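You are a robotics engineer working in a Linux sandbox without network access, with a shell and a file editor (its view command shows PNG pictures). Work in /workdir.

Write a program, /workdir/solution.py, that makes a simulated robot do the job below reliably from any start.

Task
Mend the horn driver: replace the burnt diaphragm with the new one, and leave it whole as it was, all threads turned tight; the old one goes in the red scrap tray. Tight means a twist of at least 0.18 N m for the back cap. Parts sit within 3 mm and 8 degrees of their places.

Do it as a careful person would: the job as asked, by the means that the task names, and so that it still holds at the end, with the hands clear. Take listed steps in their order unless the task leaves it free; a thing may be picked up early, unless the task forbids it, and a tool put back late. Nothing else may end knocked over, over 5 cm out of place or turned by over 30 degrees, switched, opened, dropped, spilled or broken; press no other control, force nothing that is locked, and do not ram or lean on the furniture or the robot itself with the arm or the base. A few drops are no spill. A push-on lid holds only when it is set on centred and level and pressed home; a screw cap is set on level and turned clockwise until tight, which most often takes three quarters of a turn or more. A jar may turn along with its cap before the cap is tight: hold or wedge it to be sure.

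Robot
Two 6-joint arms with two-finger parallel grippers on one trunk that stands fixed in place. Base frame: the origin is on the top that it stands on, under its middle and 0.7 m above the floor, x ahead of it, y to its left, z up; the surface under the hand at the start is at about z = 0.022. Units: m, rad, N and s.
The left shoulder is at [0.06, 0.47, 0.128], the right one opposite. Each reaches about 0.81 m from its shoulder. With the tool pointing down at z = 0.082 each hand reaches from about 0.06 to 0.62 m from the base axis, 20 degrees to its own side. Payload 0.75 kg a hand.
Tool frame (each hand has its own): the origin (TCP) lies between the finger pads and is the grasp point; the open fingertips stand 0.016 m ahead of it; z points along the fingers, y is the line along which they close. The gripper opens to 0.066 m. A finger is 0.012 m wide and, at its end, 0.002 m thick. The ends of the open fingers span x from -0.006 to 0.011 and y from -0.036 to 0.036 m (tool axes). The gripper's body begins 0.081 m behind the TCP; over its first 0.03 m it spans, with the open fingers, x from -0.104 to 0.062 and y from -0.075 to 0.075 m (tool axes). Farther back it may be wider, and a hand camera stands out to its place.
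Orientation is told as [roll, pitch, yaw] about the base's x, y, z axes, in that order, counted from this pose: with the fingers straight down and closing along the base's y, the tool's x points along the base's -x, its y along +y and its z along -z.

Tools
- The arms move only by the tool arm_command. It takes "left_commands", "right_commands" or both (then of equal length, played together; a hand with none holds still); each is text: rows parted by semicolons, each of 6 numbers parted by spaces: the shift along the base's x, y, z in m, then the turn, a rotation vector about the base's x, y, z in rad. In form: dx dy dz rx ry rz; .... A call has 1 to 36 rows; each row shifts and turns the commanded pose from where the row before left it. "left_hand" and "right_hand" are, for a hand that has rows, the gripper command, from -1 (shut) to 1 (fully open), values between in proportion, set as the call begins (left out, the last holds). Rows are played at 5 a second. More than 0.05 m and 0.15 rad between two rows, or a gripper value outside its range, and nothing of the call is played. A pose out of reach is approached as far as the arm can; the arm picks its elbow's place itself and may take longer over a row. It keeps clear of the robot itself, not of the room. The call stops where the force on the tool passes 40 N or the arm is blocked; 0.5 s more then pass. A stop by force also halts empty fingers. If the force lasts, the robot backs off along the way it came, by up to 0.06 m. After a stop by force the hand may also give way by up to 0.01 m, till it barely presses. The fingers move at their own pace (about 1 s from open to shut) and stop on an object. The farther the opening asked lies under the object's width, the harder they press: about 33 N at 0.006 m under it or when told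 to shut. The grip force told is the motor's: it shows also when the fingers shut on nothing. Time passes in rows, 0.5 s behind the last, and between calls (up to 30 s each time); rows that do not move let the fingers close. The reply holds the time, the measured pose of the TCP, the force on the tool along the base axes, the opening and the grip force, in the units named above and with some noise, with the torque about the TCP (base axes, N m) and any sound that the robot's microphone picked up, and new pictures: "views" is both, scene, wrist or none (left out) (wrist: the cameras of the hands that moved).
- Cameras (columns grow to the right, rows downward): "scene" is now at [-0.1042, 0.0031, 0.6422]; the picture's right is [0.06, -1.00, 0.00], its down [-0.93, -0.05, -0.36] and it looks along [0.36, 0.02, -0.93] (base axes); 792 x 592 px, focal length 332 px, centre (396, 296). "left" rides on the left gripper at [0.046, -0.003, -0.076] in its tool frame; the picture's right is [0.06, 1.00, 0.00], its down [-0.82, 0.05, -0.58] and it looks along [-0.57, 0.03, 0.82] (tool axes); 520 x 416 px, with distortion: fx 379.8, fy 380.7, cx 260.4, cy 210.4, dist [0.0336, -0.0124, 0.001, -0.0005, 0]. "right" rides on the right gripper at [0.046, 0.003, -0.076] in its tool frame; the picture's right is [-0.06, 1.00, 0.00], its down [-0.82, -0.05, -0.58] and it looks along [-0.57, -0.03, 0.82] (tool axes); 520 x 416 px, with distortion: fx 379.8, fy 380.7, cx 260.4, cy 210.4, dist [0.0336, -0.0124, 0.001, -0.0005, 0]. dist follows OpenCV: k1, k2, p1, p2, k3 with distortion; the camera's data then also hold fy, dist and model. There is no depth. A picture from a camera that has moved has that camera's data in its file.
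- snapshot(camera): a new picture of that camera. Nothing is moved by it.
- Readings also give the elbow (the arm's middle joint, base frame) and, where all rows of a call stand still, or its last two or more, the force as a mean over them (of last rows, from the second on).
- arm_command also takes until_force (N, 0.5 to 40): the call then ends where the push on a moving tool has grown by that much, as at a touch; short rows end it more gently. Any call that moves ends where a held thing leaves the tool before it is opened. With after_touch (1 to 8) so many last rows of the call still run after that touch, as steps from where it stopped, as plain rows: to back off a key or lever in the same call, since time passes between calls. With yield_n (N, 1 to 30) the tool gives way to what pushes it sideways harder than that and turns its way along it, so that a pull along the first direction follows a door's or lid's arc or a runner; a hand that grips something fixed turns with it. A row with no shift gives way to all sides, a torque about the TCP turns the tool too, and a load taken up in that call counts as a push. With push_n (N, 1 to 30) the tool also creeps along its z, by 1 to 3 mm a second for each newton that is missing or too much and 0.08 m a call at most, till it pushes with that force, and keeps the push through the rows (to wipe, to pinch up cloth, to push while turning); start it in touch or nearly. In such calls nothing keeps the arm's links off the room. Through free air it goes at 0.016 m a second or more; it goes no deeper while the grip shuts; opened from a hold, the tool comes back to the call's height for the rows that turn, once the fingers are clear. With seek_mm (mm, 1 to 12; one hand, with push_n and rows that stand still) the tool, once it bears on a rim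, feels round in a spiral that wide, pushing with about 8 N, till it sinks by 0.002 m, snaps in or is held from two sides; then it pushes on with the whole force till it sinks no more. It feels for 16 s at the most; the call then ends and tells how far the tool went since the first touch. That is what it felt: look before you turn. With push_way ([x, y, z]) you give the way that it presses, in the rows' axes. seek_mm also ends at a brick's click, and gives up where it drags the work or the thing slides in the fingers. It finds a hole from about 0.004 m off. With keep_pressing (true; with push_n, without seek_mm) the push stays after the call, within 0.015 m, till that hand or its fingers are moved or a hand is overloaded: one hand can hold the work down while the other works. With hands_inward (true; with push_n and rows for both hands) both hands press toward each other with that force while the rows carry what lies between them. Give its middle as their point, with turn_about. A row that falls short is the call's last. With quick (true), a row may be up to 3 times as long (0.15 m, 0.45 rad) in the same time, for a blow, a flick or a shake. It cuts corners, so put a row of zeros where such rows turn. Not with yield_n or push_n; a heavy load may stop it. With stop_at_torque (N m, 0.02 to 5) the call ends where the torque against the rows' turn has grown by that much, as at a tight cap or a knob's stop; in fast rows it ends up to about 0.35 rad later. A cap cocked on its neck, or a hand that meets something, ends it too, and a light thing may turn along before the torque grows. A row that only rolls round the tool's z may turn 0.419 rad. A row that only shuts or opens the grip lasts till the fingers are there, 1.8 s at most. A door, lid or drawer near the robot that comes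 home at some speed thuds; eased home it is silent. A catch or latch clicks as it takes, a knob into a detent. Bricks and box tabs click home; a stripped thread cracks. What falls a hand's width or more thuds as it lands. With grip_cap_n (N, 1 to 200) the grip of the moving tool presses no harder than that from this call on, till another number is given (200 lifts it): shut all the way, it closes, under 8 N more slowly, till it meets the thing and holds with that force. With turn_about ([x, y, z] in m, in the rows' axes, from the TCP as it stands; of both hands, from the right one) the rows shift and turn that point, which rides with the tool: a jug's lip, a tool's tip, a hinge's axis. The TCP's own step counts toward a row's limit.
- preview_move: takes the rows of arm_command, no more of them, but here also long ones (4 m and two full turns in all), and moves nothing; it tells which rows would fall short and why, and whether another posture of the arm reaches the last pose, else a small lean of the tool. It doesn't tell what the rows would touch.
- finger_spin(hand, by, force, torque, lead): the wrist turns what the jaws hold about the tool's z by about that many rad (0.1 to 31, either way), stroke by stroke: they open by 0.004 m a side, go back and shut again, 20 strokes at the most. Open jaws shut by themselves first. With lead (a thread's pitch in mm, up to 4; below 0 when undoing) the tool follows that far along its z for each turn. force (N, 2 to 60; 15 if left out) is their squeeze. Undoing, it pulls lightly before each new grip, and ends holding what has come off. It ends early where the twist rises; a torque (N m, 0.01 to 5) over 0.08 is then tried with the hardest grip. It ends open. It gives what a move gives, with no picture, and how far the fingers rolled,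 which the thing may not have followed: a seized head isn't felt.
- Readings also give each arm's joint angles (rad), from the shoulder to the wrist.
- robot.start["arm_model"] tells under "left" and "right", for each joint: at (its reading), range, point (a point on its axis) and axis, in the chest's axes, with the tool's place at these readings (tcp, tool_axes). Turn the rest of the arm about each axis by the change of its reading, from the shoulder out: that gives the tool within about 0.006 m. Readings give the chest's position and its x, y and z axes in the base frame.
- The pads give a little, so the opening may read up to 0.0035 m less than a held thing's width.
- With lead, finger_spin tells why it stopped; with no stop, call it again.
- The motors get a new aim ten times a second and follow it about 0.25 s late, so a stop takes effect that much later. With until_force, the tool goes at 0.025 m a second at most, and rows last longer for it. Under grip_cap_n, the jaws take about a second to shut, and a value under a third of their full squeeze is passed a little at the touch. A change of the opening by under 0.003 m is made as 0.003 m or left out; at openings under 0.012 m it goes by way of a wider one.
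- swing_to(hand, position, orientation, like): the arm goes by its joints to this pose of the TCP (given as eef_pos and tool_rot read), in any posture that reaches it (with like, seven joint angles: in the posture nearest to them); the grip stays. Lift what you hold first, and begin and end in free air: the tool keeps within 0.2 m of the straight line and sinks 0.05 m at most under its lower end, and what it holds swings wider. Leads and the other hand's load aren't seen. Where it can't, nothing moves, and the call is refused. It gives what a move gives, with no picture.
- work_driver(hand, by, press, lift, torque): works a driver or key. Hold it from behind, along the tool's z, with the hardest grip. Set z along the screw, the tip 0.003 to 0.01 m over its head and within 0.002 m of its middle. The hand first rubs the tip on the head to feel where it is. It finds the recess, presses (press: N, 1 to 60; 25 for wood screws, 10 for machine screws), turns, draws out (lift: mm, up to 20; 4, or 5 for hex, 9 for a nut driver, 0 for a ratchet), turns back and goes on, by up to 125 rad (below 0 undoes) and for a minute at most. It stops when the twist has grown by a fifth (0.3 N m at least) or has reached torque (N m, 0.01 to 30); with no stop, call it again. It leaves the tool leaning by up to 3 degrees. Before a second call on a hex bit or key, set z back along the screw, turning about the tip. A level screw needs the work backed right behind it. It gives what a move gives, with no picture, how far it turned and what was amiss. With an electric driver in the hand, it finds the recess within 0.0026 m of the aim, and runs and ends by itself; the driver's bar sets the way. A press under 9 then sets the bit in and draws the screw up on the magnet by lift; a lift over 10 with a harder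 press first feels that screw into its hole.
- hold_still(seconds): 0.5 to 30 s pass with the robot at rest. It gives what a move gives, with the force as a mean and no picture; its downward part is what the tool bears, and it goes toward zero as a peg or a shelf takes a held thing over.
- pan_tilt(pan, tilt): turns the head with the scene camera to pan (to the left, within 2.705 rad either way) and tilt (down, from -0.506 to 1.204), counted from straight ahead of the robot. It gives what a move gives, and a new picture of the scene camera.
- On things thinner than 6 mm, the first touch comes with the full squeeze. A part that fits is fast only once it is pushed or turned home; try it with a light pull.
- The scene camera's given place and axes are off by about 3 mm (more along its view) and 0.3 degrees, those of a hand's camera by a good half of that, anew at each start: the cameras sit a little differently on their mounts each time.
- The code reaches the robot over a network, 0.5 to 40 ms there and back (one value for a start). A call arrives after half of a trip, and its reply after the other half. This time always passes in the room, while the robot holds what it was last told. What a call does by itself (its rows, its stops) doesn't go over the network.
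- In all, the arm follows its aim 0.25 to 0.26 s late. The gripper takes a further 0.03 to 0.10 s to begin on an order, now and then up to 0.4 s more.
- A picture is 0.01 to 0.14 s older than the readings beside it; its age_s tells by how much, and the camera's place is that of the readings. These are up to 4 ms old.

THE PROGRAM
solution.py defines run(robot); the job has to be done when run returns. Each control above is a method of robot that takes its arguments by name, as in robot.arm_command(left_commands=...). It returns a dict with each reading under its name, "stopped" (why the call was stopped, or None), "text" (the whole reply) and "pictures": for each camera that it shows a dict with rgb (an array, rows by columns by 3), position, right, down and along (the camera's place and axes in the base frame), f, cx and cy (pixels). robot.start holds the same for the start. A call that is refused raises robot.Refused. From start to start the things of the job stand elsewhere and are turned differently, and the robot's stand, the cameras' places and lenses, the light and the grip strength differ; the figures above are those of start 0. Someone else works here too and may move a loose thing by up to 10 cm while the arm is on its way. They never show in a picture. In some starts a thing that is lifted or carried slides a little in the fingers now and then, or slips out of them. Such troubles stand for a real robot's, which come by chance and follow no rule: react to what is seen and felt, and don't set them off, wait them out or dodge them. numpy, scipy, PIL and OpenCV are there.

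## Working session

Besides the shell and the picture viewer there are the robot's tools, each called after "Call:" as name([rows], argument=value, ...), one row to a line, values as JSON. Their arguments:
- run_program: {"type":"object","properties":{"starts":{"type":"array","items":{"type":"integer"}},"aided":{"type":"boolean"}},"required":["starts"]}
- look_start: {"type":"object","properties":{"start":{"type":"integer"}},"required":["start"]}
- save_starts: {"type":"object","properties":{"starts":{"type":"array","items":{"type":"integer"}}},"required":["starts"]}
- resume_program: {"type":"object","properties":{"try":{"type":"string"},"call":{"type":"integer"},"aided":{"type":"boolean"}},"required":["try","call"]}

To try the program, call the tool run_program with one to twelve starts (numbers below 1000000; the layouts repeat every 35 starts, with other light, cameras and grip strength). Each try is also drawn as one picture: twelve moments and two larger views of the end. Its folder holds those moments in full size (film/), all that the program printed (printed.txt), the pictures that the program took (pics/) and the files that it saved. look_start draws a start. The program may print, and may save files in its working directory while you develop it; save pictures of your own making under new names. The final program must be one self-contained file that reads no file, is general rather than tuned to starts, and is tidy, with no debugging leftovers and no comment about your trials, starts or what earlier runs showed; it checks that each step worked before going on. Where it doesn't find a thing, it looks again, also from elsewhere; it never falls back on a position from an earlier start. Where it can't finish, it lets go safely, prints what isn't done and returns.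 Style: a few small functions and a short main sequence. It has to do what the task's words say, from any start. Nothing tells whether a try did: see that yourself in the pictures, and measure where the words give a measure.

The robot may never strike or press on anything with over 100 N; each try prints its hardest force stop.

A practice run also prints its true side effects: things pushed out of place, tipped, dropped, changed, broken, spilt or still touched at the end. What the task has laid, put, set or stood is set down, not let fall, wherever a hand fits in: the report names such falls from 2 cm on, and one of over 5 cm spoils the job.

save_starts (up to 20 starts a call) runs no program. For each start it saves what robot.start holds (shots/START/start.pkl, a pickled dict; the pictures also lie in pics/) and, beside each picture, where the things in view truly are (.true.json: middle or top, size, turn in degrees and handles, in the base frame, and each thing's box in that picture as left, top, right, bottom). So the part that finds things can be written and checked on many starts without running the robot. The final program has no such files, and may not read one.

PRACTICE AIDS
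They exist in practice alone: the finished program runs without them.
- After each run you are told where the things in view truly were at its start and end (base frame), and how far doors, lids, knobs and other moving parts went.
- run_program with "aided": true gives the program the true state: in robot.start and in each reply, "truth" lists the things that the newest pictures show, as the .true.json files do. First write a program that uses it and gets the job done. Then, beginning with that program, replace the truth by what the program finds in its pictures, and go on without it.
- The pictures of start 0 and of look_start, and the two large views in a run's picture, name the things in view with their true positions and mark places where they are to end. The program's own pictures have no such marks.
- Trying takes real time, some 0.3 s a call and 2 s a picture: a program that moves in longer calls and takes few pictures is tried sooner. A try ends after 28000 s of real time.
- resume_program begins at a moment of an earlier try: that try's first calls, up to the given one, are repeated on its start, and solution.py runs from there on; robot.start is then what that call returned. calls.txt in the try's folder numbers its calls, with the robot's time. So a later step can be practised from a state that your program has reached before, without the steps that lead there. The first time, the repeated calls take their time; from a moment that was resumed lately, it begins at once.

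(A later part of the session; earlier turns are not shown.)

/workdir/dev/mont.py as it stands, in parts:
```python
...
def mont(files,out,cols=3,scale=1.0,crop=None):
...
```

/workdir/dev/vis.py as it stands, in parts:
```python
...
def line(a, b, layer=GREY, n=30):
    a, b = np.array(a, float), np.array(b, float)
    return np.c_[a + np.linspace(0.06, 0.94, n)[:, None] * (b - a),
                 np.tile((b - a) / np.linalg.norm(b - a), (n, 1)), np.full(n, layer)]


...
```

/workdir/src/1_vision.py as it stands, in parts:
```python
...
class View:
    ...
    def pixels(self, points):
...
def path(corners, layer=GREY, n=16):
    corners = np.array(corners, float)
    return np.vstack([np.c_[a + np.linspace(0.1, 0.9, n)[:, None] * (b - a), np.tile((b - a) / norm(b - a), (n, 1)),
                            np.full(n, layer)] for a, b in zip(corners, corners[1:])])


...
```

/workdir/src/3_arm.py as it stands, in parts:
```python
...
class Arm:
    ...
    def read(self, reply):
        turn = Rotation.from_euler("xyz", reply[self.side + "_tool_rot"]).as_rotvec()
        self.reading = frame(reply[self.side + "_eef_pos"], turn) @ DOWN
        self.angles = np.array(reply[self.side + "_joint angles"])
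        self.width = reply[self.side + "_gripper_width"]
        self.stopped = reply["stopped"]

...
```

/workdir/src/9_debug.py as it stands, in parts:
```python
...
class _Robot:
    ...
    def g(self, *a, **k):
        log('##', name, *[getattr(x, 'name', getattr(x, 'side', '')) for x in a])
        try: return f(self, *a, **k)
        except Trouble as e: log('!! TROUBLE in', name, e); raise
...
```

```bash
cd /workdir/runs; ls 013_start0 | head -30; cut -c1-200 013_start3/log.txt | grep -v '^      T' | head -230
```

```text
calls.txt
film
film.png
fit006.png
fit012.png
fit017.png
fit026.png
fit037.png
fit048.png
fit054.png
fit071.png
fit074.png
fit081.png
fit084.png
fit092.png
fit097.png
fit104.png
fit109.png
fit112.png
fit117.png
log.txt
pics
printed.txt
rec.pkl
see012_dri.pkl
see017_bac.pkl
see017_dri.pkl
see026_bac.pkl
see026_dri.pkl
see037_bac.pkl
## survey
1 2s l d[0.0 0.0 35.1 0.0 0.0 0.0] -> [288.0 15.1 249.9] [10.9 -19.0] -0.004 F -1.6 2.2 -1.2 Mz 0.01 w 0.0661 0.1  left hand out of reach, approached as far as the arm can: row 8 (row 8: the arm is st
2 5s l d[-118.0 244.9 10.1 -23.5 6.4 -1566.6] -> [169.5 258.9 264.3] [21.0 -2.0] -1.569 F 1.1 -3.4 1.0 Mz 0.0 w 0.0661 0.0 
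3 6s l d[0.7 -2.3 -1.4 5.1 3.3 -0.5] -> [169.2 259.4 263.8] [25.0 -3.0] -1.569 F -1.1 0.1 -0.2 Mz -0.01 w 0.0661 0.0 
4 9s r d[-120.6 41.0 -55.1 14.9 -0.8 1568.7] -> [170.1 -260.7 261.8] [19.1 6.8] 1.56 F 1.6 2.8 2.7 Mz -0.05 w 0.0661 0.0 
5 10s r d[1.1 1.6 -1.4 -6.8 4.2 -2.4] -> [170.7 -259.8 262.0] [17.0 2.8] 1.562 F -1.0 1.3 1.6 Mz 0.01 w 0.0661 0.0 
6 pan_tilt {'pan': 0.0, 'tilt': 1.2} None
scene driver [138.6 -48.4 0.0] tilt[0.0 0.0] yaw 0.003 0.85546875
## unscrew
7 15s r d[-32.1 211.4 -97.0 1.3 -17.2 -175.6] -> [137.0 -53.6 159.9] [7.4 12.9] 1.395 F -1.5 -4.3 -1.2 Mz -0.01 w 0.0661 0.1 
8 16s r d[0.2 -1.6 3.5 6.0 -0.6 -0.6] -> [137.5 -52.3 160.7] [5.9 10.1] 1.393 F -1.3 -4.4 -1.9 Mz -0.02 w 0.0661 0.0 
9 17s r d[1.1 3.6 4.5 15.2 -2.9 -6.8] -> [138.9 -48.7 165.3] [2.4 -3.5] 1.384 F -0.3 -1.7 -0.4 Mz 0.02 w 0.0661 0.0 
10 18s r d[-0.3 0.1 0.0 0.0 0.0 0.7] -> [139.2 -48.6 165.4] [1.0 -5.3] 1.386 F -0.9 -2.1 -0.8 Mz -0.01 w 0.0661 0.1 
11 20s r d[-0.6 0.1 0.0 0.0 0.0 1.4] -> [139.2 -48.5 165.5] [1.0 -5.3] 1.386 F 0.0 0.5 1.1 Mz 0.01 w 0.0661 0.0 
   miss [-0.6 0.1 -0.5 -5.3 -1.0 0.4] at [139.2 -48.5 165.5]
   12 see driver q 0.97 [139.7 -58.5 -1.1] tilt[17.2 22.4] yaw -0.010 moved [1.1 -10.0 -1.1]
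13 22s r d[0.0 0.0 0.0 21.8 68.7 -2599.0] -> [139.1 -48.4 165.8] [-5.8 -4.4] -1.206 F -0.5 -1.5 -0.3 Mz -0.03 w 0.0661 0.1 
14 25s r d[3.6 -6.3 -46.1 -26.8 23.0 -0.3] -> [142.2 -53.0 119.4] [15.9 23.1] -1.211 F -0.6 -0.9 0.0 Mz 0.0 w 0.0661 0.1 
15 26s r d[0.5 -1.6 0.0 -6.9 1.6 5.3] -> [142.5 -54.3 118.1] [17.6 26.9] -1.211 F 0.4 2.9 -0.1 Mz -0.01 w 0.0661 0.1 
16 28s r d[-0.0 -0.2 1.5 -3.0 0.8 5.3] -> [141.7 -56.4 119.5] [19.9 39.9] -1.201 F -0.8 0.9 -1.0 Mz 0.02 w 0.0661 0.1 
   miss [1.0 1.7 0.2 17.5 -2.6 -4.7] at [137.7 -50.2 120.8]
   17 see driver q 0.83 [139.0 -48.2 -0.2] tilt[1.4 0.1] yaw -0.002 moved [0.4 0.3 -0.2]
   17 see back cap q 0.95 [138.7 -48.6 45.0] tilt[2.4 -5.5] yaw 0.002 moved [0.0 -0.1 -0.0]
18 30s r d[1.5 2.0 -25.0 16.8 -4.0 -8.9] -> [144.2 -53.9 97.0] [14.2 16.1] -1.21 F -0.1 -0.1 0.1 Mz -0.03 w 0.0661 0.0 
19 32s r d[-1.0 -0.6 -2.4 0.1 -0.1 1.9] -> [143.1 -54.5 95.7] [15.4 18.7] -1.208 F 0.2 -1.7 -1.7 Mz 0.01 w 0.0661 0.0 
   miss [0.1 0.1 -1.2 -3.8 3.2 -2.5] at [138.5 -48.5 97.2]
20 33s r d[0.0 0.0 0.0 0.0 0.0 0.0] ap_n=200.00 hand=-0.09 -> [142.2 -53.5 95.6] [13.6 14.8] -1.208 F 1.4 4.3 2.6 Mz 0.02 w 0.0406 30.1 
21 37s r d[0.0 0.0 0.0 68.3 -34.4 5199.5] -> [144.2 -53.6 96.7] [18.2 5.0] -2.314 F 0.1 0.3 -1.2 Mz -0.11 w 0.0406 30.1 
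22 38s r d[0.0 0.0 0.0 0.0 0.0 0.0] ap_n=200.00 hand=1.00 -> [144.4 -54.4 96.7] [13.7 9.2] -2.302 F 0.5 -0.3 0.1 Mz -0.05 w 0.0655 0.2 
23 42s r d[0.0 0.0 0.0 -68.3 34.4 -5199.5] -> [142.7 -54.5 95.9] [14.7 12.0] -1.206 F -0.7 2.2 0.7 Mz 0.02 w 0.0655 0.1 
   24 see driver q 0.78 [138.9 -48.8 0.2] tilt[0.1 -0.7] yaw 0.002 moved [0.3 -0.4 0.2]
   24 see back cap q 0.90 [138.6 -48.5 46.7] tilt[1.2 -4.2] yaw 0.002 moved [0.0 -0.1 1.7]
25 43s r d[0.8 -0.2 0.0 0.0 0.0 -2.1] -> [143.4 -54.7 96.0] [14.5 9.8] -1.208 F 0.6 1.9 0.0 Mz 0.05 w 0.0655 0.0 
   miss [0.1 -0.1 0.4 -12.0 4.1 -2.8] at [138.5 -48.3 97.3]
26 45s r d[0.0 0.0 0.0 0.0 0.0 0.0] ap_n=200.00 hand=-0.09 -> [142.8 -54.7 95.7] [16.3 10.5] -1.206 F -0.1 2.6 0.4 Mz 0.01 w 0.0406 30.0 
27 49s r d[0.0 0.0 0.0 68.2 -34.6 5199.5] -> [143.0 -54.8 97.1] [18.7 8.7] -2.307 F -0.9 -0.7 0.1 Mz -0.03 w 0.0406 29.5 
28 50s r d[0.0 0.0 0.0 0.0 0.0 0.0] ap_n=200.00 hand=1.00 -> [143.7 -55.7 97.0] [16.1 13.8] -2.293 F -0.9 0.7 0.8 Mz 0.02 w 0.0655 0.1 
29 54s r d[0.0 0.0 0.0 -68.2 34.6 -5199.5] -> [143.1 -55.4 96.7] [15.9 11.5] -1.204 F -0.1 -2.0 2.2 Mz 0.02 w 0.0655 0.1 
   30 see driver q 0.73 [138.7 -48.4 -0.3] tilt[-0.3 -0.4] yaw 0.006 moved [0.1 0.1 -0.3]
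   30 see back cap q 0.88 [138.6 -48.5 48.3] tilt[0.7 -3.0] yaw 0.003 moved [-0.0 -0.1 1.7]
31 55s r d[0.5 0.6 0.7 2.3 -0.5 -0.9] -> [143.6 -54.4 96.6] [14.6 6.6] -1.21 F -1.0 -1.5 -0.2 Mz -0.02 w 0.0655 0.2 
32 56s r d[-0.1 -0.6 1.3 -5.2 1.1 0.1] -> [143.1 -55.7 96.9] [14.6 15.1] -1.21 F 0.0 -1.3 0.3 Mz 0.05 w 0.0655 0.1 
33 58s r d[0.2 0.9 0.8 2.8 -0.6 0.0] -> [143.5 -55.0 97.9] [15.3 13.3] -1.21 F 0.3 -0.6 -0.3 Mz 0.0 w 0.0655 0.0 
   miss [0.1 0.2 -0.1 -8.1 3.0 3.0] at [138.5 -48.6 99.5]
34 59s r d[0.0 0.0 0.0 0.0 0.0 0.0] ap_n=200.00 hand=-0.09 -> [142.9 -55.1 98.3] [17.1 14.0] -1.208 F -1.7 -2.9 -0.7 Mz 0.01 w 0.0406 30.1 
35 63s r d[0.0 0.0 0.0 68.5 -34.2 5199.5] -> [142.5 -55.3 99.4] [18.3 15.8] -2.307 F -0.5 -1.6 4.0 Mz -0.07 w 0.0406 29.6 
36 65s r d[0.0 0.0 0.0 0.0 0.0 0.0] ap_n=200.00 hand=1.00 -> [142.4 -55.2 99.5] [19.8 14.4] -2.307 F -1.1 -1.8 -0.7 Mz 0.03 w 0.0655 0.0 
37 69s r d[0.0 0.0 0.0 -68.5 34.2 -5199.5] -> [143.9 -54.6 99.2] [15.0 11.1] -1.204 F -0.6 -0.8 0.9 Mz 0.04 w 0.0655 0.1 
   38 see driver q 0.77 [138.6 -48.5 0.1] tilt[0.4 -0.4] yaw 0.000 moved [-0.0 -0.1 0.1]
   38 see back cap q 0.93 [138.6 -48.5 50.0] tilt[1.1 -3.5] yaw 0.002 moved [0.0 -0.1 1.6]
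   miss [-0.3 -0.4 0.3 -9.8 3.6 -5.5] at [138.9 -48.1 100.6]
39 70s r d[0.0 0.0 0.0 0.0 0.0 0.0] ap_n=200.00 hand=-0.09 -> [142.4 -54.3 99.3] [17.9 12.1] -1.208 F -1.0 -3.5 1.6 Mz 0.06 w 0.0406 29.9 
40 74s r d[0.0 0.0 0.0 68.5 -34.2 5199.5] -> [143.6 -54.9 100.3] [15.6 11.5] -2.297 F -0.9 -3.1 -1.5 Mz -0.04 w 0.0403 29.6 
41 76s r d[0.0 0.0 0.0 0.0 0.0 0.0] ap_n=200.00 hand=1.00 -> [143.5 -54.8 100.2] [15.6 11.5] -2.297 F -1.2 -1.2 1.6 Mz 0.05 w 0.0661 0.1 
42 79s r d[0.0 0.0 0.0 -68.5 34.2 -5199.5] -> [145.4 -53.7 100.0] [13.1 4.9] -1.213 F -0.5 -0.2 -0.8 Mz 0.02 w 0.0661 0.0 
   43 see driver q 0.83 [138.5 -48.2 -0.1] tilt[1.4 -0.4] yaw 0.004 moved [-0.1 0.2 -0.1]
   43 see back cap q 0.92 [138.9 -48.7 50.9] tilt[-0.9 -3.8] yaw 0.003 moved [0.3 -0.3 0.9]
44 81s r d[-1.8 -1.2 0.0 -7.6 1.6 3.6] -> [141.8 -55.0 99.8] [14.5 15.2] -1.206 F 0.5 0.4 -0.3 Mz 0.0 w 0.0661 0.1 
45 82s r d[1.7 -0.3 0.0 0.0 0.0 -4.1] -> [144.3 -55.3 99.3] [15.3 13.3] -1.209 F 0.1 1.5 1.2 Mz -0.01 w 0.0661 0.2 
46 83s r d[-0.8 0.1 0.0 0.0 0.0 1.8] -> [144.1 -56.4 98.3] [17.3 19.3] -1.21 F -0.6 -4.2 -0.8 Mz 0.02 w 0.0661 0.0 
47 84s r d[-0.4 1.8 1.6 5.4 -1.1 1.9] -> [143.3 -53.7 100.5] [14.4 12.9] -1.209 F 0.3 0.1 1.2 Mz -0.02 w 0.0661 0.0 
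48 86s r d[0.3 -1.1 0.0 -5.1 1.1 -1.2] -> [143.1 -55.3 100.3] [14.7 20.5] -1.21 F -0.9 -3.3 -1.2 Mz 0.0 w 0.0661 0.0 
49 87s r d[0.4 -0.1 0.0 0.0 0.0 -1.0] -> [143.6 -55.3 100.3] [14.7 20.5] -1.21 F -1.5 -3.1 -0.2 Mz 0.02 w 0.0661 0.0 
   miss [0.0 0.5 0.1 -0.0 5.5 1.9] at [138.6 -49.0 101.8]
50 89s r d[0.0 0.0 0.0 0.0 0.0 0.0] ap_n=200.00 hand=-0.09 -> [143.3 -55.1 100.4] [16.6 21.2] -1.209 F -0.5 -1.8 1.3 Mz -0.03 w 0.0406 29.4 
51 91s r d[0.0 0.0 0.0 35.3 1.6 2394.4] -> [142.9 -54.7 100.6] [18.0 17.5] 1.18 F -0.1 0.7 2.6 Mz 0.0 w 0.0406 30.3 
52 92s r d[0.0 0.0 0.0 0.0 0.0 0.0] ap_n=200.00 hand=1.00 -> [143.9 -54.8 100.5] [19.8 16.7] 1.182 F -0.6 -0.7 0.3 Mz 0.02 w 0.0655 0.1 
53 94s r d[-0.1 0.0 20.0 0.1 0.3 1.0] -> [143.2 -56.2 114.3] [24.4 27.8] 1.182 F -0.6 -3.0 -2.7 Mz 0.01 w 0.0655 0.0 
54 95s r d[0.0 0.0 0.0 3.1 0.1 205.3] -> [142.8 -56.2 114.6] [24.4 27.0] 1.386 F -0.8 -0.9 -1.2 Mz 0.02 w 0.0655 0.0 
## pick back cap
55 96s r d[0.8 1.4 55.9 6.2 -4.5 -13.7] -> [144.2 -54.4 164.9] [18.4 32.1] 1.381 F 1.4 0.4 -2.1 Mz -0.01 w 0.0655 0.1 
56 97s r d[0.5 -0.5 -5.8 -13.6 3.4 -0.6] -> [143.9 -54.9 165.6] [21.1 34.5] 1.375 F -0.6 -3.0 -2.7 Mz -0.01 w 0.0655 0.1 
57 99s r d[0.1 0.2 -5.2 4.4 -1.0 -0.3] -> [144.9 -53.2 164.9] [19.2 24.7] 1.375 F 0.1 -2.2 0.1 Mz -0.03 w 0.0655 0.0 
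58 100s r d[-1.2 -1.4 -4.5 -5.1 1.0 2.0] -> [143.4 -53.9 159.4] [17.6 27.1] 1.377 F 0.9 1.2 0.6 Mz 0.06 w 0.0655 0.0 
59 101s r d[0.3 -0.7 1.0 -3.8 0.8 -0.9] -> [143.3 -54.7 159.7] [19.1 29.9] 1.377 F 0.7 2.6 1.2 Mz 0.02 w 0.0655 0.1 
   miss [0.3 -0.1 0.8 9.4 1.2 -4.6] at [138.3 -48.4 161.2]
   60 see driver q 0.95 [137.8 -48.6 0.8] tilt[-1.4 -1.1] yaw 0.003 moved [-0.8 -0.2 0.8]
   60 see back cap q 1.00 [138.7 -47.8 50.2] tilt[-1.5 6.6] yaw 0.002 moved [0.1 0.7 -0.8]
61 104s r d[-0.8 -0.6 -38.3 23.4 -5.1 -0.2] -> [142.7 -54.4 126.6] [13.4 -4.7] 1.377 F 0.0 1.0 2.5 Mz 0.0 w 0.0655 0.1 
62 106s r d[-0.2 -0.8 -5.4 -16.6 3.4 0.1] -> [142.4 -56.8 118.5] [18.2 19.9] 1.377 F -1.1 -0.3 0.4 Mz 0.0 w 0.0655 0.1 
63 107s r d[0.3 1.6 2.9 3.9 -0.8 0.1] -> [142.1 -56.8 119.0] [18.3 20.9] 1.379 F -0.1 2.3 1.0 Mz 0.0 w 0.0655 0.1 
   miss [0.5 1.7 2.3 1.5 0.4 -6.2] at [138.2 -50.1 119.7]
   64 see driver q 0.91 [139.0 -48.4 -0.3] tilt[-0.2 0.2] yaw -0.001 moved [0.4 0.1 -0.3]
   64 see back cap q 0.95 [138.7 -47.9 50.5] tilt[-0.5 7.8] yaw 0.002 moved [0.0 0.6 -0.5]
65 109s r d[0.8 1.8 -18.0 0.9 -0.6 -9.7] -> [144.3 -53.6 101.2] [16.0 18.1] 1.365 F 0.6 1.6 -0.3 Mz 0.0 w 0.0655 0.0 
66 110s r d[-1.4 -1.3 0.0 -7.6 1.6 2.6] -> [143.3 -54.4 101.2] [17.4 25.0] 1.368 F 0.3 1.4 0.6 Mz 0.03 w 0.0655 0.1 
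   miss [-0.4 -0.6 -0.1 5.3 1.3 1.3] at [139.0 -47.8 102.1]
   67 see driver q 0.66 [138.6 -48.7 -0.1] tilt[-0.2 0.3] yaw 0.006 moved [-0.0 -0.2 -0.1]
   67 see back cap q 0.89 [138.6 -47.8 50.8] tilt[0.1 6.3] yaw 0.003 moved [-0.0 0.7 -0.2]
68 112s r d[-0.1 -0.7 0.0 -3.6 0.8 0.0] -> [143.2 -54.7 101.0] [17.4 25.0] 1.368 F 0.2 2.6 0.7 Mz 0.01 w 0.0655 0.0 
   miss [-0.4 -0.5 -0.1 5.0 1.1 4.5] at [139.0 -47.9 102.1]
69 113s r d[0.0 0.0 0.0 0.0 0.0 0.0] ap_n=200.00 hand=-0.09 -> [142.9 -54.8 100.9] [17.4 25.0] 1.367 F 1.1 2.5 0.2 Mz 0.0 w 0.0406 29.8 
70 116s r d[-0.1 0.0 35.0 0.1 0.4 1.2] -> [142.3 -56.8 131.2] [18.2 39.1] 1.37 F 0.2 2.2 -0.3 Mz -0.03 w 0.0406 30.1 
   71 see back cap q 0.89 [138.3 -50.8 80.6] tilt[1.9 21.4] yaw 0.005 moved [0.3 0.4 -0.7]
## set_aside right back cap
spot [ 0.256 -0.09 ]
72 117s r d[117.5 -40.2 8.3 15.6 -11.1 -289.3] -> [257.7 -96.1 139.2] [21.1 20.5] 1.082 F -0.4 -0.8 -3.2 Mz 0.01 w 0.0406 29.8 
73 118s r d[-1.1 -0.5 3.5 7.3 -3.3 2.4] -> [257.5 -96.5 139.7] [22.0 22.3] 1.082 F 0.7 1.9 -2.6 Mz 0.0 w 0.0406 29.6 
74 119s r d[2.3 -0.5 -49.1 3.7 -6.7 -1.4] -> [259.3 -94.4 105.5] [2.3 -14.8] 1.08 F -0.2 -0.1 1.9 Mz -0.01 w 0.0406 30.3 
75 120s r d[-0.1 1.4 5.8 12.6 -6.2 0.3] -> [260.0 -95.4 104.5] [-1.2 -10.7] 1.082 F 0.9 1.1 -1.0 Mz 0.0 w 0.0406 29.9 
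76 122s r d[-0.2 -1.6 -23.9 -29.6 15.8 -1.4] -> [259.8 -97.0 79.8] [14.8 19.3] 1.08 F -0.7 -1.1 -1.2 Mz -0.01 w 0.0406 29.9 
   miss [-0.0 0.0 0.8 0.7 0.6 0.5] at [255.6 -90.2 80.9]
   77 see back cap q 0.87 [255.8 -89.8 29.7] tilt[-1.7 1.1] yaw -0.284 moved [-0.2 0.2 0.5]
78 124s r d[0.0 -0.1 -30.7 0.0 -0.1 -0.3] -> [259.7 -97.4 50.9] [16.1 17.5] 1.082 F -0.3 0.3 1.2 Mz 0.04 w 0.0406 30.2 
79 126s r d[0.0 0.0 0.0 0.0 0.0 0.0] ap_n=200.00 hand=0.82 -> [259.8 -97.4 50.9] [16.1 17.5] 1.082 F 0.9 -0.7 0.2 Mz -0.01 w 0.0597 0.0 
80 128s r d[-0.1 0.0 35.0 0.1 0.2 0.4] -> [259.9 -97.6 80.8] [16.6 20.6] 1.084 F 1.2 2.1 -0.4 Mz 0.04 w 0.0597 0.0 
81 130s r d[0.0 0.0 0.0 0.0 0.0 0.0] ap_n=200.00 hand=1.00 -> [259.7 -97.5 81.0] [18.3 19.7] 1.084 F 1.2 0.6 -2.1 Mz 0.03 w 0.0655 0.0 
   82 see back cap q 0.97 [255.0 -89.9 0.3] tilt[8.1 -1.7] yaw -0.284 moved [-1.0 0.1 0.3]
## pick clamp ring
83 134s r d[-0.1 0.0 67.9 0.3 0.4 1.3] -> [261.3 -95.2 150.1] [19.2 21.5] 1.086 F 2.6 4.1 0.7 Mz 0.02 w 0.0655 0.0 
84 136s r d[-118.0 42.5 -1.2 6.9 5.1 286.3] -> [144.1 -55.3 150.1] [16.0 18.1] 1.365 F -0.6 -4.1 -1.8 Mz 0.0 w 0.0655 0.1 
85 136s r d[0.5 -1.2 3.5 7.8 -2.1 -0.4] -> [144.0 -55.1 150.4] [15.6 16.1] 1.365 F 0.0 4.8 0.5 Mz 0.0 w 0.0655 0.1 
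86 138s r d[-0.7 2.5 -8.4 -10.1 2.2 7.8] -> [142.5 -52.4 145.4] [14.9 18.4] 1.372 F 0.7 3.8 0.8 Mz 0.03 w 0.0655 0.1 
87 139s r d[0.8 -0.4 -3.4 2.0 -0.4 -2.1] -> [142.9 -52.2 143.4] [11.8 18.0] 1.374 F 0.8 3.6 0.8 Mz 0.0 w 0.0655 0.0 
88 140s r d[0.3 -0.9 -0.9 -3.0 0.6 -1.2] -> [144.0 -53.7 141.9] [13.3 20.8] 1.374 F 0.2 -0.2 -0.5 Mz 0.04 w 0.0655 0.2 
   miss [-0.7 1.0 0.0 0.8 5.1 -1.6] at [139.8 -46.9 143.0]
   89 see driver q 0.90 [138.4 -48.2 -0.2] tilt[1.7 1.4] yaw 0.002 moved [-0.3 0.2 -0.2]
   89 see clamp ring q 0.73 [138.7 -48.7 67.8] tilt[-12.1 -110.9] yaw 0.017 moved [0.0 -0.3 3.8]
90 142s r d[-0.7 1.4 -30.2 -0.6 6.7 -2.3] -> [144.4 -52.7 119.7] [10.8 8.0] 1.372 F 0.9 0.6 1.6 Mz 0.02 w 0.0655 0.0 
91 142s r d[-0.3 1.1 5.8 13.6 -3.3 0.7] -> [143.9 -51.4 119.0] [12.8 2.5] 1.372 F 0.7 3.1 0.9 Mz 0.0 w 0.0655 0.1 
92 144s r d[-0.6 -0.9 -17.3 -19.5 3.9 0.7] -> [141.8 -51.6 102.7] [22.8 21.9] 1.372 F -0.7 0.2 -0.1 Mz 0.01 w 0.0655 0.1 
93 146s r d[1.4 -0.9 -0.6 -2.0 0.4 -3.7] -> [143.2 -52.9 100.8] [24.2 23.6] 1.369 F -0.1 1.2 -0.7 Mz 0.04 w 0.0655 0.0 
94 147s r d[0.1 0.7 0.7 2.3 -0.5 0.0] -> [143.5 -52.6 100.7] [21.9 22.0] 1.368 F 1.3 4.8 0.9 Mz 0.01 w 0.0655 0.1 
   miss [-0.2 0.3 1.0 0.8 -1.8 3.9] at [139.3 -46.3 102.0]
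   95 see driver q 0.81 [138.9 -48.4 0.3] tilt[-0.5 0.0] yaw 0.003 moved [0.3 0.0 0.3]
   95 see clamp ring q 0.81 [138.2 -50.1 68.6] tilt[-12.4 -23.5] yaw 0.001 moved [-0.4 -1.7 4.6]
96 149s r d[0.1 0.3 -18.7 1.1 -0.4 4.1] -> [143.3 -53.2 83.8] [21.9 22.0] 1.368 F -0.5 1.8 0.0 Mz -0.03 w 0.0655 0.1 
97 150s r d[0.2 0.8 -1.7 7.2 -1.6 -0.2] -> [143.8 -52.7 81.9] [19.7 16.4] 1.368 F 0.0 0.8 1.1 Mz -0.03 w 0.0655 0.1 
98 152s r d[-0.4 0.1 0.0 0.0 0.0 0.9] -> [143.8 -52.6 82.0] [19.7 16.4] 1.368 F -0.4 -0.3 -0.4 Mz -0.01 w 0.0655 0.0 
99 153s r d[-0.3 0.1 0.0 0.0 0.0 0.8] -> [143.8 -52.6 82.0] [19.7 16.4] 1.368 F 0.8 0.6 0.4 Mz -0.03 w 0.0655 0.0 
100 154s r d[-0.3 0.1 0.0 0.0 0.0 0.8] -> [142.7 -51.7 82.1] [19.8 12.4] 1.375 F 0.8 -1.2 0.2 Mz 0.05 w 0.0655 0.0 
101 156s r d[0.9 -0.2 0.0 0.0 0.0 -2.1] -> [142.7 -51.7 82.1] [18.8 12.6] 1.375 F 0.5 -0.9 0.1 Mz -0.01 w 0.0655 0.0 
   miss [0.8 -0.6 -0.1 -8.8 0.6 -2.9] at [138.3 -45.4 83.1]
   102 see driver q 0.72 [138.7 -48.5 -0.3] tilt[0.2 0.1] yaw 0.004 moved [0.1 -0.0 -0.3]
   102 see clamp ring q 0.74 [138.2 -49.9 67.5] tilt[-10.7 -32.7] yaw -0.002 moved [-0.4 -1.5 3.5]
103 157s r d[1.0 -0.2 0.0 0.0 0.0 -2.4] -> [144.6 -52.2 81.9] [19.1 13.5] 1.37 F -1.3 -2.4 -0.2 Mz 0.01 w 0.0655 0.0 
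104 158s r d[-0.9 0.2 0.0 0.0 0.0 2.2] -> [144.6 -52.2 82.0] [19.1 13.4] 1.368 F -0.1 0.5 0.5 Mz 0.0 w 0.0655 0.0 
105 160s r d[-0.9 0.2 0.0 0.0 0.0 2.2] -> [144.3 -52.5 82.0] [19.4 15.5] 1.374 F 0.4 -1.8 0.1 Mz -0.03 w 0.0655 0.2 
106 161s r d[-0.7 0.1 0.0 0.0 0.0 1.6] -> [143.7 -52.5 82.0] [21.4 15.1] 1.375 F 0.2 -0.5 -0.5 Mz 0.02 w 0.0655 0.1 
   miss [-0.1 0.2 -0.3 -6.3 -1.7 -1.5] at [139.1 -46.2 83.3]
107 163s r d[0.0 0.0 0.0 0.0 0.0 0.0] ap_n=15.00 hand=-0.09 -> [143.7 -51.6 81.7] [20.4 10.2] 1.375 F 0.3 2.0 1.6 Mz 0.03 w 0.0461 12.5 
108 166s r d[-0.1 0.0 22.0 0.2 0.4 1.0] -> [141.9 -52.5 99.9] [22.7 22.0] 1.375 F -0.1 -2.0 -1.7 Mz -0.01 w 0.0461 13.6 
   109 see clamp ring q 0.74 [136.3 -52.6 88.1] tilt[3.5 33.3] yaw -0.001 moved [-0.5 -3.0 5.9]
## set_aside right clamp ring
spot [ 0.254 -0.002]
110 167s r d[118.9 49.8 1.1 28.6 -11.9 -210.3] -> [260.4 -5.1 103.2] [9.2 -19.1] 1.168 F -3.1 -6.4 -1.5 Mz 0.01 w 0.0461 13.4 
111 168s r d[-1.0 -0.1 4.4 7.5 -2.8 2.4] -> [259.7 -4.0 104.2] [6.0 -16.7] 1.169 F -0.5 -2.5 -1.2 Mz 0.0 w 0.0461 14.0 
112 169s r d[1.1 1.3 -52.2 -6.4 6.0 -4.3] -> [261.1 -0.8 60.5] [1.7 -26.8] 1.169 F 0.1 0.5 1.6 Mz 0.01 w 0.0461 14.0 
113 170s r d[0.1 1.8 6.8 12.7 -6.0 0.7] -> [260.9 -1.0 59.6] [5.6 -27.4] 1.164 F 0.7 -0.5 -1.1 Mz -0.02 w 0.0461 13.5 
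114 172s r d[-0.1 -1.7 -17.6 -16.8 7.2 -1.4] -> [259.8 -3.0 42.5] [14.4 -9.5] 1.166 F -2.1 -4.1 -1.7 Mz -0.05 w 0.0461 13.2 
115 173s r d[1.0 0.3 0.0 2.9 -1.3 -1.6] -> [261.2 -3.1 42.8] [14.4 -9.5] 1.164 F -1.9 -5.3 -1.5 Mz 0.03 w 0.0461 13.3 
116 174s r d[-0.5 0.2 0.0 0.0 0.0 1.1] -> [261.4 -2.6 43.3] [13.6 -11.3] 1.162 F -1.2 -2.7 -1.7 Mz 0.02 w 0.0461 13.8 
   miss [-0.6 -0.1 -1.3 -1.0 -1.8 2.6] at [256.8 3.7 44.6]
   117 see clamp ring q 0.62 [254.8 -0.5 29.3] tilt[-14.4 -60.4] yaw 2.947 moved [0.3 1.4 -2.1]
118 177s r d[-0.6 -1.6 -30.2 -0.3 -0.3 -1.3] -> [261.9 -1.1 17.4] [9.2 -19.2] 1.164 F 1.9 3.8 5.0 Mz 0.04 w 0.0461 13.5 
119 179s r d[0.0 0.0 0.0 0.0 0.0 0.0] ap_n=200.00 hand=0.82 -> [262.0 -0.9 17.3] [9.2 -19.2] 1.164 F 1.1 2.1 0.5 Mz 0.05 w 0.0603 0.0 
120 182s r d[-0.1 0.1 35.0 0.3 0.5 1.3] -> [260.5 -3.1 42.3] [14.7 -6.3] 1.166 F 4.2 6.8 -0.7 Mz -0.02 w 0.0603 0.1 
121 184s r d[0.0 0.0 0.0 0.0 0.0 0.0] ap_n=200.00 hand=1.00 -> [260.5 -3.1 42.4] [14.7 -6.3] 1.166 F 0.4 -1.1 0.1 Mz 0.03 w 0.0661 0.1 
   122 see clamp ring q 0.81 [254.9 0.6 5.3] tilt[-13.7 -34.9] yaw 2.925 moved [0.9 2.6 5.3]
## pick burnt diaphragm
123 190s r d[0.0 0.0 106.3 0.7 1.3 3.7] -> [262.5 0.1 147.3] [14.1 -2.7] 1.167 F 3.1 9.2 1.5 Mz -0.05 w 0.0661 0.1 
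124 191s r d[-118.9 -52.4 1.4 -20.6 7.6 206.5] -> [142.8 -50.8 152.2] [20.2 19.4] 1.375 F 2.0 6.6 1.0 Mz 0.02 w 0.0661 0.0 
125 192s r d[0.9 0.9 -3.5 -7.9 1.1 -0.4] -> [142.5 -50.1 151.2] [20.8 17.2] 1.373 F 0.6 3.6 0.6 Mz 0.02 w 0.0661 0.1 
126 194s r d[1.1 -2.4 -19.4 5.7 -1.4 -4.8] -> [144.0 -54.6 132.3] [21.4 15.0] 1.37 F -1.0 0.6 -1.4 Mz 0.03 w 0.0661 0.1 
127 195s r d[-0.4 2.0 -0.0 9.2 -2.0 1.8] -> [144.2 -53.5 132.4] [20.4 10.1] 1.37 F 0.9 0.1 -0.5 Mz -0.01 w 0.0661 0.1 
128 196s r d[-0.6 0.9 -0.0 3.8 -0.8 1.8] -> [144.6 -51.9 132.5] [18.1 3.5] 1.37 F 0.9 3.6 0.3 Mz 0.01 w 0.0661 0.0 
   miss [-1.0 -0.4 -0.8 -18.0 1.4 3.3] at [140.0 -45.6 133.8]
   129 see driver q 0.85 [138.4 -48.5 0.3] tilt[-2.9 1.2] yaw 0.001 moved [-0.3 -0.1 0.3]
   129 see burnt diaphragm q 0.79 [138.5 -50.4 59.6] tilt[-4.7 6.0] yaw -0.015 moved [-0.1 -1.9 5.6]
130 198s r d[-1.6 -0.3 -30.5 -19.3 -1.1 1.7] -> [143.0 -50.5 109.4] [14.7 2.1] 1.37 F 0.9 0.8 2.3 Mz 0.03 w 0.0661 0.1 
131 198s r d[0.8 1.0 5.9 13.8 -2.3 -0.6] -> [143.0 -50.9 108.6] [12.0 3.7] 1.37 F -0.6 -0.8 0.4 Mz -0.02 w 0.0661 0.0 
132 200s r d[-0.2 -1.3 -16.6 -19.2 3.8 -0.2] -> [142.8 -52.0 93.5] [15.4 20.3] 1.368 F 1.2 1.1 0.4 Mz 0.02 w 0.0661 0.0 
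133 202s r d[-0.0 -0.2 -1.4 1.3 -0.3 -0.1] -> [142.8 -51.7 93.3] [14.0 18.6] 1.368 F 1.0 1.9 1.3 Mz -0.03 w 0.0661 0.1 
134 203s r d[-0.1 -0.8 -0.7 -2.5 0.5 0.0] -> [142.6 -53.4 91.2] [16.0 23.2] 1.368 F 1.1 1.9 1.5 Mz 0.01 w 0.0661 0.1 
   miss [0.4 1.2 0.8 0.5 0.9 3.6] at [138.7 -47.2 92.2]
   135 see driver q 0.85 [139.2 -48.4 -0.2] tilt[0.8 -0.0] yaw 0.002 moved [0.6 0.0 -0.2]
   135 see burnt diaphragm q 0.83 [138.3 -50.5 58.3] tilt[9.9 9.4] yaw 0.010 moved [-0.4 -2.0 4.3]
136 205s r d[1.0 1.2 -19.4 0.2 -0.1 2.8] -> [142.5 -53.3 71.6] [15.4 21.5] 1.379 F -1.0 -3.0 -1.3 Mz 0.03 w 0.0661 0.0 
137 206s r d[1.1 1.0 -0.0 5.5 -1.3 -8.4] -> [145.1 -52.3 71.7] [13.5 15.6] 1.365 F 0.6 1.6 0.4 Mz -0.02 w 0.0661 0.0 
138 208s r d[-1.4 0.3 0.0 0.0 0.0 3.4] -> [143.1 -51.6 71.9] [14.9 13.3] 1.372 F -0.4 -3.5 -0.8 Mz -0.01 w 0.0661 0.0 
139 209s r d[0.5 -0.7 0.0 -3.0 0.6 -1.5] -> [143.9 -52.0 71.7] [15.2 14.2] 1.368 F 0.2 1.1 0.7 Mz 0.07 w 0.0661 0.2 
   miss [-0.3 -0.2 0.1 -8.5 2.3 2.6] at [139.4 -45.8 72.9]
   140 see driver q 0.76 [138.5 -48.4 0.3] tilt[-0.1 1.5] yaw -0.000 moved [-0.1 0.0 0.3]
   140 see burnt diaphragm q 0.77 [138.3 -50.5 57.5] tilt[4.3 5.4] yaw 0.010 moved [-0.3 -2.1 3.5]
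141 210s r d[-0.3 0.1 0.0 0.0 0.0 0.9] -> [143.7 -52.0 71.6] [17.3 14.8] 1.368 F 0.4 -0.3 0.7 Mz 0.03 w 0.0661 0.1 
   miss [-0.2 -0.1 0.5 -9.4 0.1 -0.0] at [139.3 -45.9 72.5]
142 212s r d[0.0 0.0 0.0 0.0 0.0 0.0] ap_n=15.00 hand=-0.09 -> [143.7 -52.2 71.7] [15.6 16.2] 1.368 F -0.2 -1.0 -0.5 Mz 0.02 w 0.0461 13.0 
143 215s r d[-0.1 0.0 32.0 0.1 0.4 1.0] -> [142.1 -53.2 99.6] [18.3 29.9] 1.37 F -1.1 -2.7 -3.1 Mz 0.02 w 0.0461 12.9 
   144 see burnt diaphragm q 0.70 [136.8 -52.0 85.7] tilt[11.0 11.5] yaw 0.012 moved [-0.2 -2.3 3.8]
## scrap right burnt diaphragm
145 217s r d[-30.9 -166.1 3.3 11.3 -11.1 2.2] -> [111.0 -215.9 112.7] [11.0 9.0] 1.372 F 0.1 3.6 0.2 Mz 0.01 w 0.0461 12.7 
146 218s r d[-0.2 1.4 -1.8 -5.8 1.6 0.3] -> [111.2 -216.0 111.9] [5.9 3.9] 1.372 F 0.4 1.7 0.8 Mz -0.01 w 0.0461 13.4 
147 219s r d[-0.1 -3.3 -54.0 -14.7 1.3 -0.0] -> [111.7 -217.5 59.2] [6.7 7.8] 1.37 F -0.2 0.5 2.2 Mz -0.03 w 0.0461 12.8 
148 220s r d[-0.0 2.1 3.8 13.8 -2.5 0.2] -> [111.6 -218.0 58.9] [7.3 10.8] 1.372 F -0.5 0.6 -0.4 Mz -0.02 w 0.0461 13.0 
149 222s r d[-0.3 -1.4 -11.0 -7.6 1.5 -0.2] -> [111.6 -218.7 47.8] [7.3 15.8] 1.368 F 0.4 2.6 -0.5 Mz 0.01 w 0.0461 12.6 
150 223s r d[-0.5 -0.6 0.0 -3.4 0.7 1.3] -> [111.6 -218.8 47.7] [7.4 16.9] 1.375 F 1.1 0.8 0.0 Mz 0.0 w 0.0461 13.3 
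151 224s r d[-0.5 -0.5 0.0 -2.9 0.6 1.3] -> [111.2 -219.3 47.7] [6.8 19.0] 1.377 F 0.4 3.4 -1.6 Mz 0.01 w 0.0461 12.7 
   miss [-0.1 -0.0 0.2 0.4 0.4 -5.0] at [106.8 -213.2 48.6]
   152 see burnt diaphragm q 0.64 [106.3 -218.0 33.6] tilt[4.3 3.0] yaw 0.018 moved [0.2 0.0 -0.2]
153 227s r d[-0.3 0.0 -30.7 -0.1 -0.2 0.9] -> [110.6 -220.1 20.4] [5.8 19.3] 1.379 F -0.5 -0.4 8.2 Mz 0.03 w 0.0461 12.8 
154 229s r d[0.0 0.0 0.0 0.0 0.0 0.0] ap_n=200.00 hand=0.82 -> [110.5 -220.3 20.5] [8.3 21.8] 1.38 F -1.6 -1.3 -0.6 Mz 0.02 w 0.0603 0.1 
155 231s r d[-0.1 0.0 35.0 0.1 0.3 0.3] -> [109.9 -221.5 51.6] [8.2 21.8] 1.382 F 0.2 0.3 -1.2 Mz 0.01 w 0.0603 0.1 
156 233s r d[0.0 0.0 0.0 0.0 0.0 0.0] ap_n=200.00 hand=1.00 -> [110.0 -221.5 51.7] [7.3 22.0] 1.38 F -0.2 1.1 -0.4 Mz 0.0 w 0.0661 0.0 
   157 see burnt diaphragm q 0.36 [106.5 -214.9 3.4] tilt[150.9 152.7] yaw -0.535 moved [0.5 3.1 -0.6]
!! TROUBLE in scrap the burnt diaphragm is not where it should be
```

```bash
cd /workdir/runs/013_start3; python ../../dev/mont.py fit089.png fit095.png fit102.png fit109.png fit117.png fit122.png -c 3 -s 1 -o ../../dev/z.png; python ../../dev/mont.py fit129.png fit135.png fit140.png fit144.png fit152.png fit157.png -c 3 -s 1 -o ../../dev/z2.png; cat ../../dev/mont.py; grep '^      T' log.txt | tail -30
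```

```text
import sys,cv2,numpy as np,glob,os
def mont(files,out,cols=3,scale=1.0,crop=None):
    t=[]
    for f in files:
        im=cv2.imread(f) if isinstance(f,str) else f
        if crop: im=im[crop[1]:crop[3],crop[0]:crop[2]]
        im=cv2.resize(im,None,fx=scale,fy=scale,interpolation=cv2.INTER_CUBIC if scale>1 else cv2.INTER_AREA)
        if isinstance(f,str): cv2.putText(im,os.path.basename(f)[:-4],(3,14),0,0.5,(0,255,255),1)
        t.append(im)
    h=max(i.shape[0] for i in t); w=max(i.shape[1] for i in t)
    t=[np.pad(i,((0,h-i.shape[0]),(0,w-i.shape[1]),(0,0))) for i in t]
    while len(t)%cols: t.append(np.zeros_like(t[0]))
    cv2.imwrite(out,np.vstack([np.hstack(t[i:i+cols]) for i in range(0,len(t),cols)]))
if __name__=='__main__':
    import argparse
    p=argparse.ArgumentParser(); p.add_argument('f',nargs='+'); p.add_argument('-c',type=int,default=3); p.add_argument('-s',type=float,default=1); p.add_argument('-o',default='/workdir/dev/z.png'); p.add_argument('-r',default=None)
    a=p.parse_args(); mont(a.f,a.o,a.c,a.s,[int(x) for x in a.r.split(',')] if a.r else None)
      T back cap [0.14, -0.05, 0.074] 154.0 0
      T back cap [0.14, -0.05, 0.073] 154.0 0
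      T back cap [0.14, -0.05, 0.074] 154.0 0
      T back cap [0.14, -0.052, 0.103] 154.0 1
      T back cap [0.256, -0.092, 0.111] 137.0 0
      T back cap [0.256, -0.093, 0.111] 137.0 0
      T back cap [0.258, -0.089, 0.078] 137.0 2
      T back cap [0.259, -0.09, 0.077] 137.0 2
      T back cap [0.258, -0.093, 0.052] 137.0 0
      T back cap [0.258, -0.093, 0.023] 137.0 0
      T clamp ring [0.14, -0.05, 0.069] -90.0 0
      T burnt diaphragm [0.14, -0.05, 0.059] -90.0 0
      T clamp ring [0.139, -0.051, 0.087] -90.0 1
      T clamp ring [0.257, -0.004, 0.09] -102.0 2
      T clamp ring [0.256, -0.003, 0.091] -102.0 2
      T clamp ring [0.257, 0.001, 0.047] -102.0 2
      T clamp ring [0.257, 0.001, 0.046] -102.0 2
      T clamp ring [0.256, -0.001, 0.029] -102.0 1
      T clamp ring [0.257, -0.001, 0.029] -102.0 1
      T clamp ring [0.257, -0.001, 0.03] -102.0 1
      T clamp ring [0.258, 0.001, 0.005] -103.0 0
      T clamp ring [0.257, 0.0, 0.005] -103.0 0
      T burnt diaphragm [0.139, -0.052, 0.087] -90.0 0
      T burnt diaphragm [0.108, -0.214, 0.1] -90.0 1
      T burnt diaphragm [0.109, -0.214, 0.099] -90.0 1
      T burnt diaphragm [0.109, -0.216, 0.046] -90.0 1
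      T burnt diaphragm [0.108, -0.217, 0.035] -90.0 1
      T burnt diaphragm [0.108, -0.217, 0.035] -89.0 1
      T burnt diaphragm [0.108, -0.218, 0.035] -89.0 1
      T burnt diaphragm [0.107, -0.219, 0.009] -89.0 0
```

View /workdir/dev/z.png

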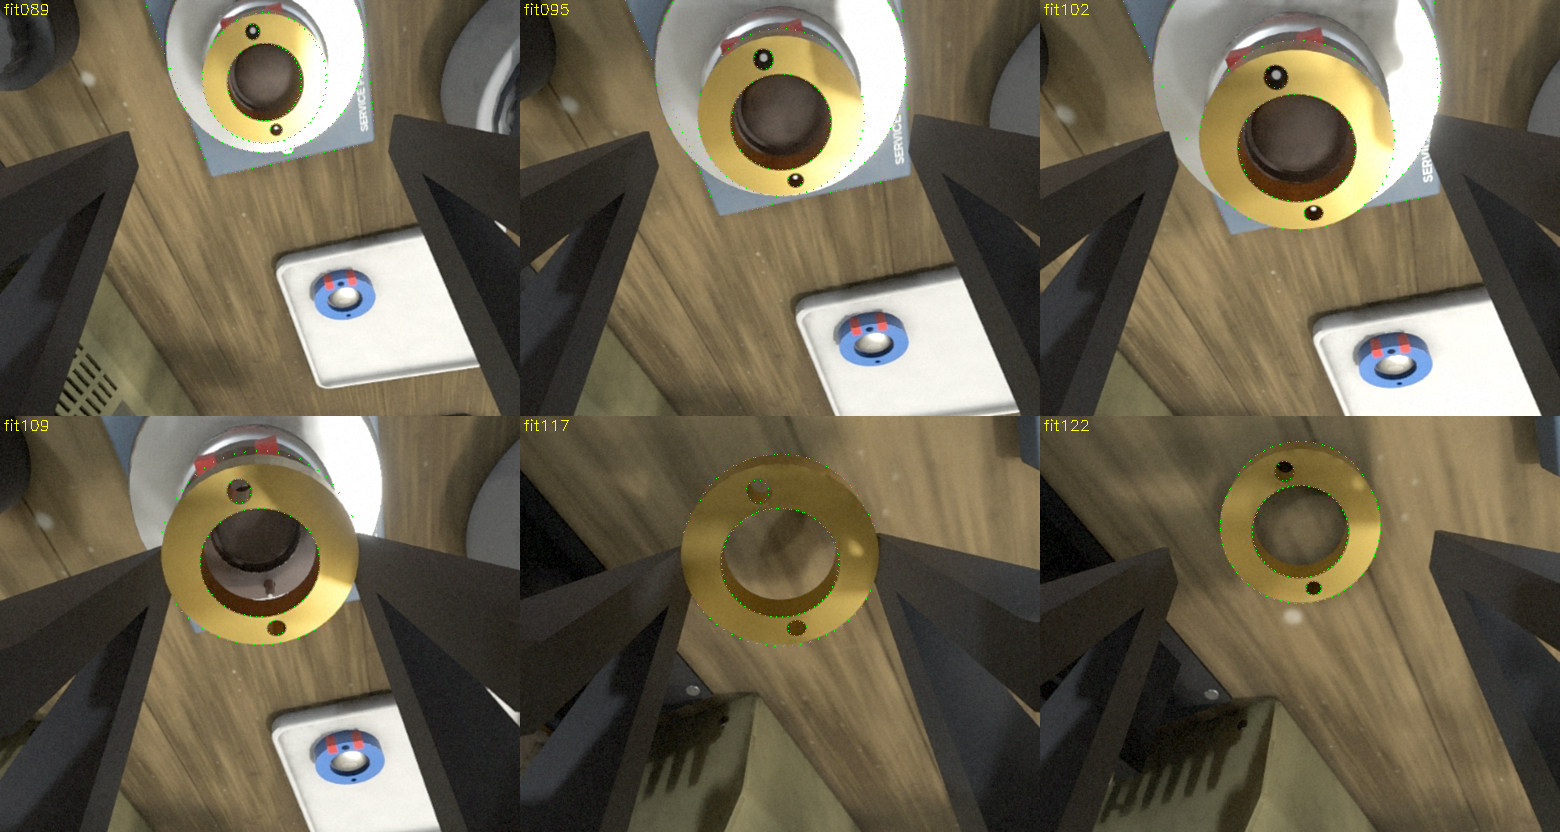

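View /workdir/dev/z2.png

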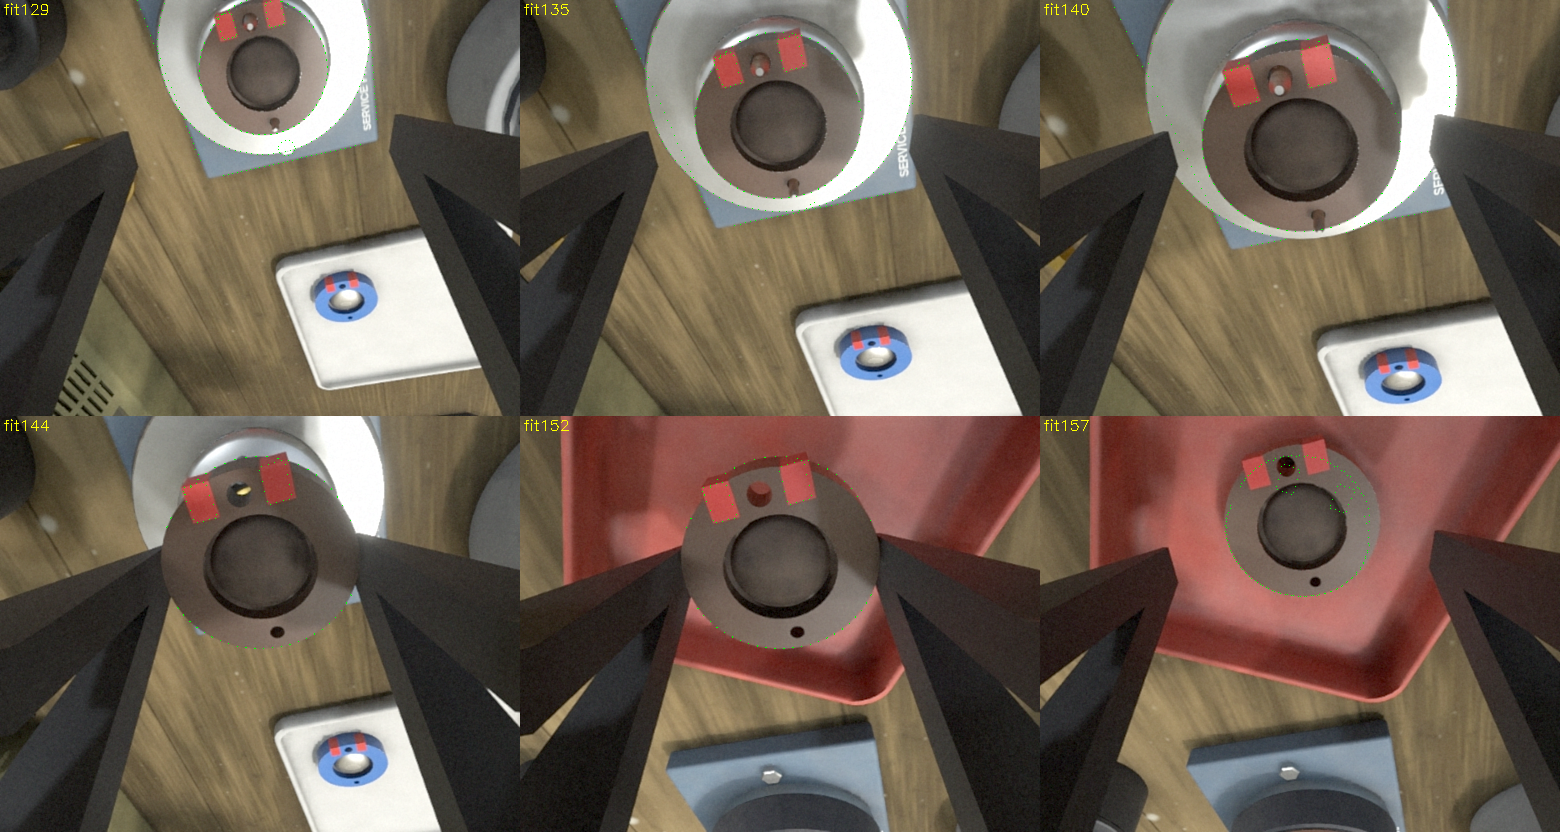

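```bash
cd /workdir; cat > dev/lib.py <<'EOF'
import pickle, glob, numpy as np, cv2, sys, os
sys.path.insert(0,'/workdir/dev')
from mont import mont
np.set_printoptions(suppress=True, linewidth=220, precision=4)
def load(g, files='1234'):
    for k in files:
        for f in glob.glob(f'/workdir/src/{k}_*.py'): exec(compile(open(f).read(), f, 'exec'), g)
def mm(v): return '[' + ' '.join(f'{1e3*x:.1f}' for x in v) + ']'
def see(g, f):
    name,pic,pose,hid,prior,a,k,out,q = pickle.load(open(f,'rb'))
    v = g['View'](pic); v.pose = pose; v.hidden = np.unpackbits(hid)[:v.hidden.size].reshape(v.hidden.shape); v.raw=pic['rgb']
    return name,v,prior,a,k,out,q
def ortho(g, v, pose, z, half=0.03, px=0.0001):
    r=np.arange(-half,half,px); X,Y=np.meshgrid(r,-r)
    P=g['carried'](pose,np.dstack([X,Y,np.full(X.shape,z)]))
    uv=v.pixels(P).astype(np.float32)
    return cv2.remap(v.raw[:,:,::-1],uv[...,0],uv[...,1],cv2.INTER_CUBIC)
def grid(im, half=0.03, px=0.0001, step=0.005):
    im=im.copy(); o=im.copy()
    for t in np.arange(-half,half,step):
        k=int(round((t+half)/px)); cv2.line(o,(k,0),(k,im.shape[0]),(0,255,0),1); cv2.line(o,(0,k),(im.shape[1],k),(0,255,0),1)
    return cv2.addWeighted(im,0.8,o,0.2,0)
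EOF
cat > dev/c1.py <<'EOF'
from lib import *
load(globals())
ims=[]
for f,z in (('013_start3/see102_cla',0.009),('013_start3/see140_bur',0.010)):
    name,v,prior,a,k,out,q=see(globals(),f'/workdir/runs/{f}.pkl')
    ims.append(grid(ortho(globals(),v,prior,z,0.03,0.00008),0.03,0.00008))
mont(ims,'/workdir/dev/z.png',2)
EOF
cd dev; python c1.py
```

```text
(no output)
```

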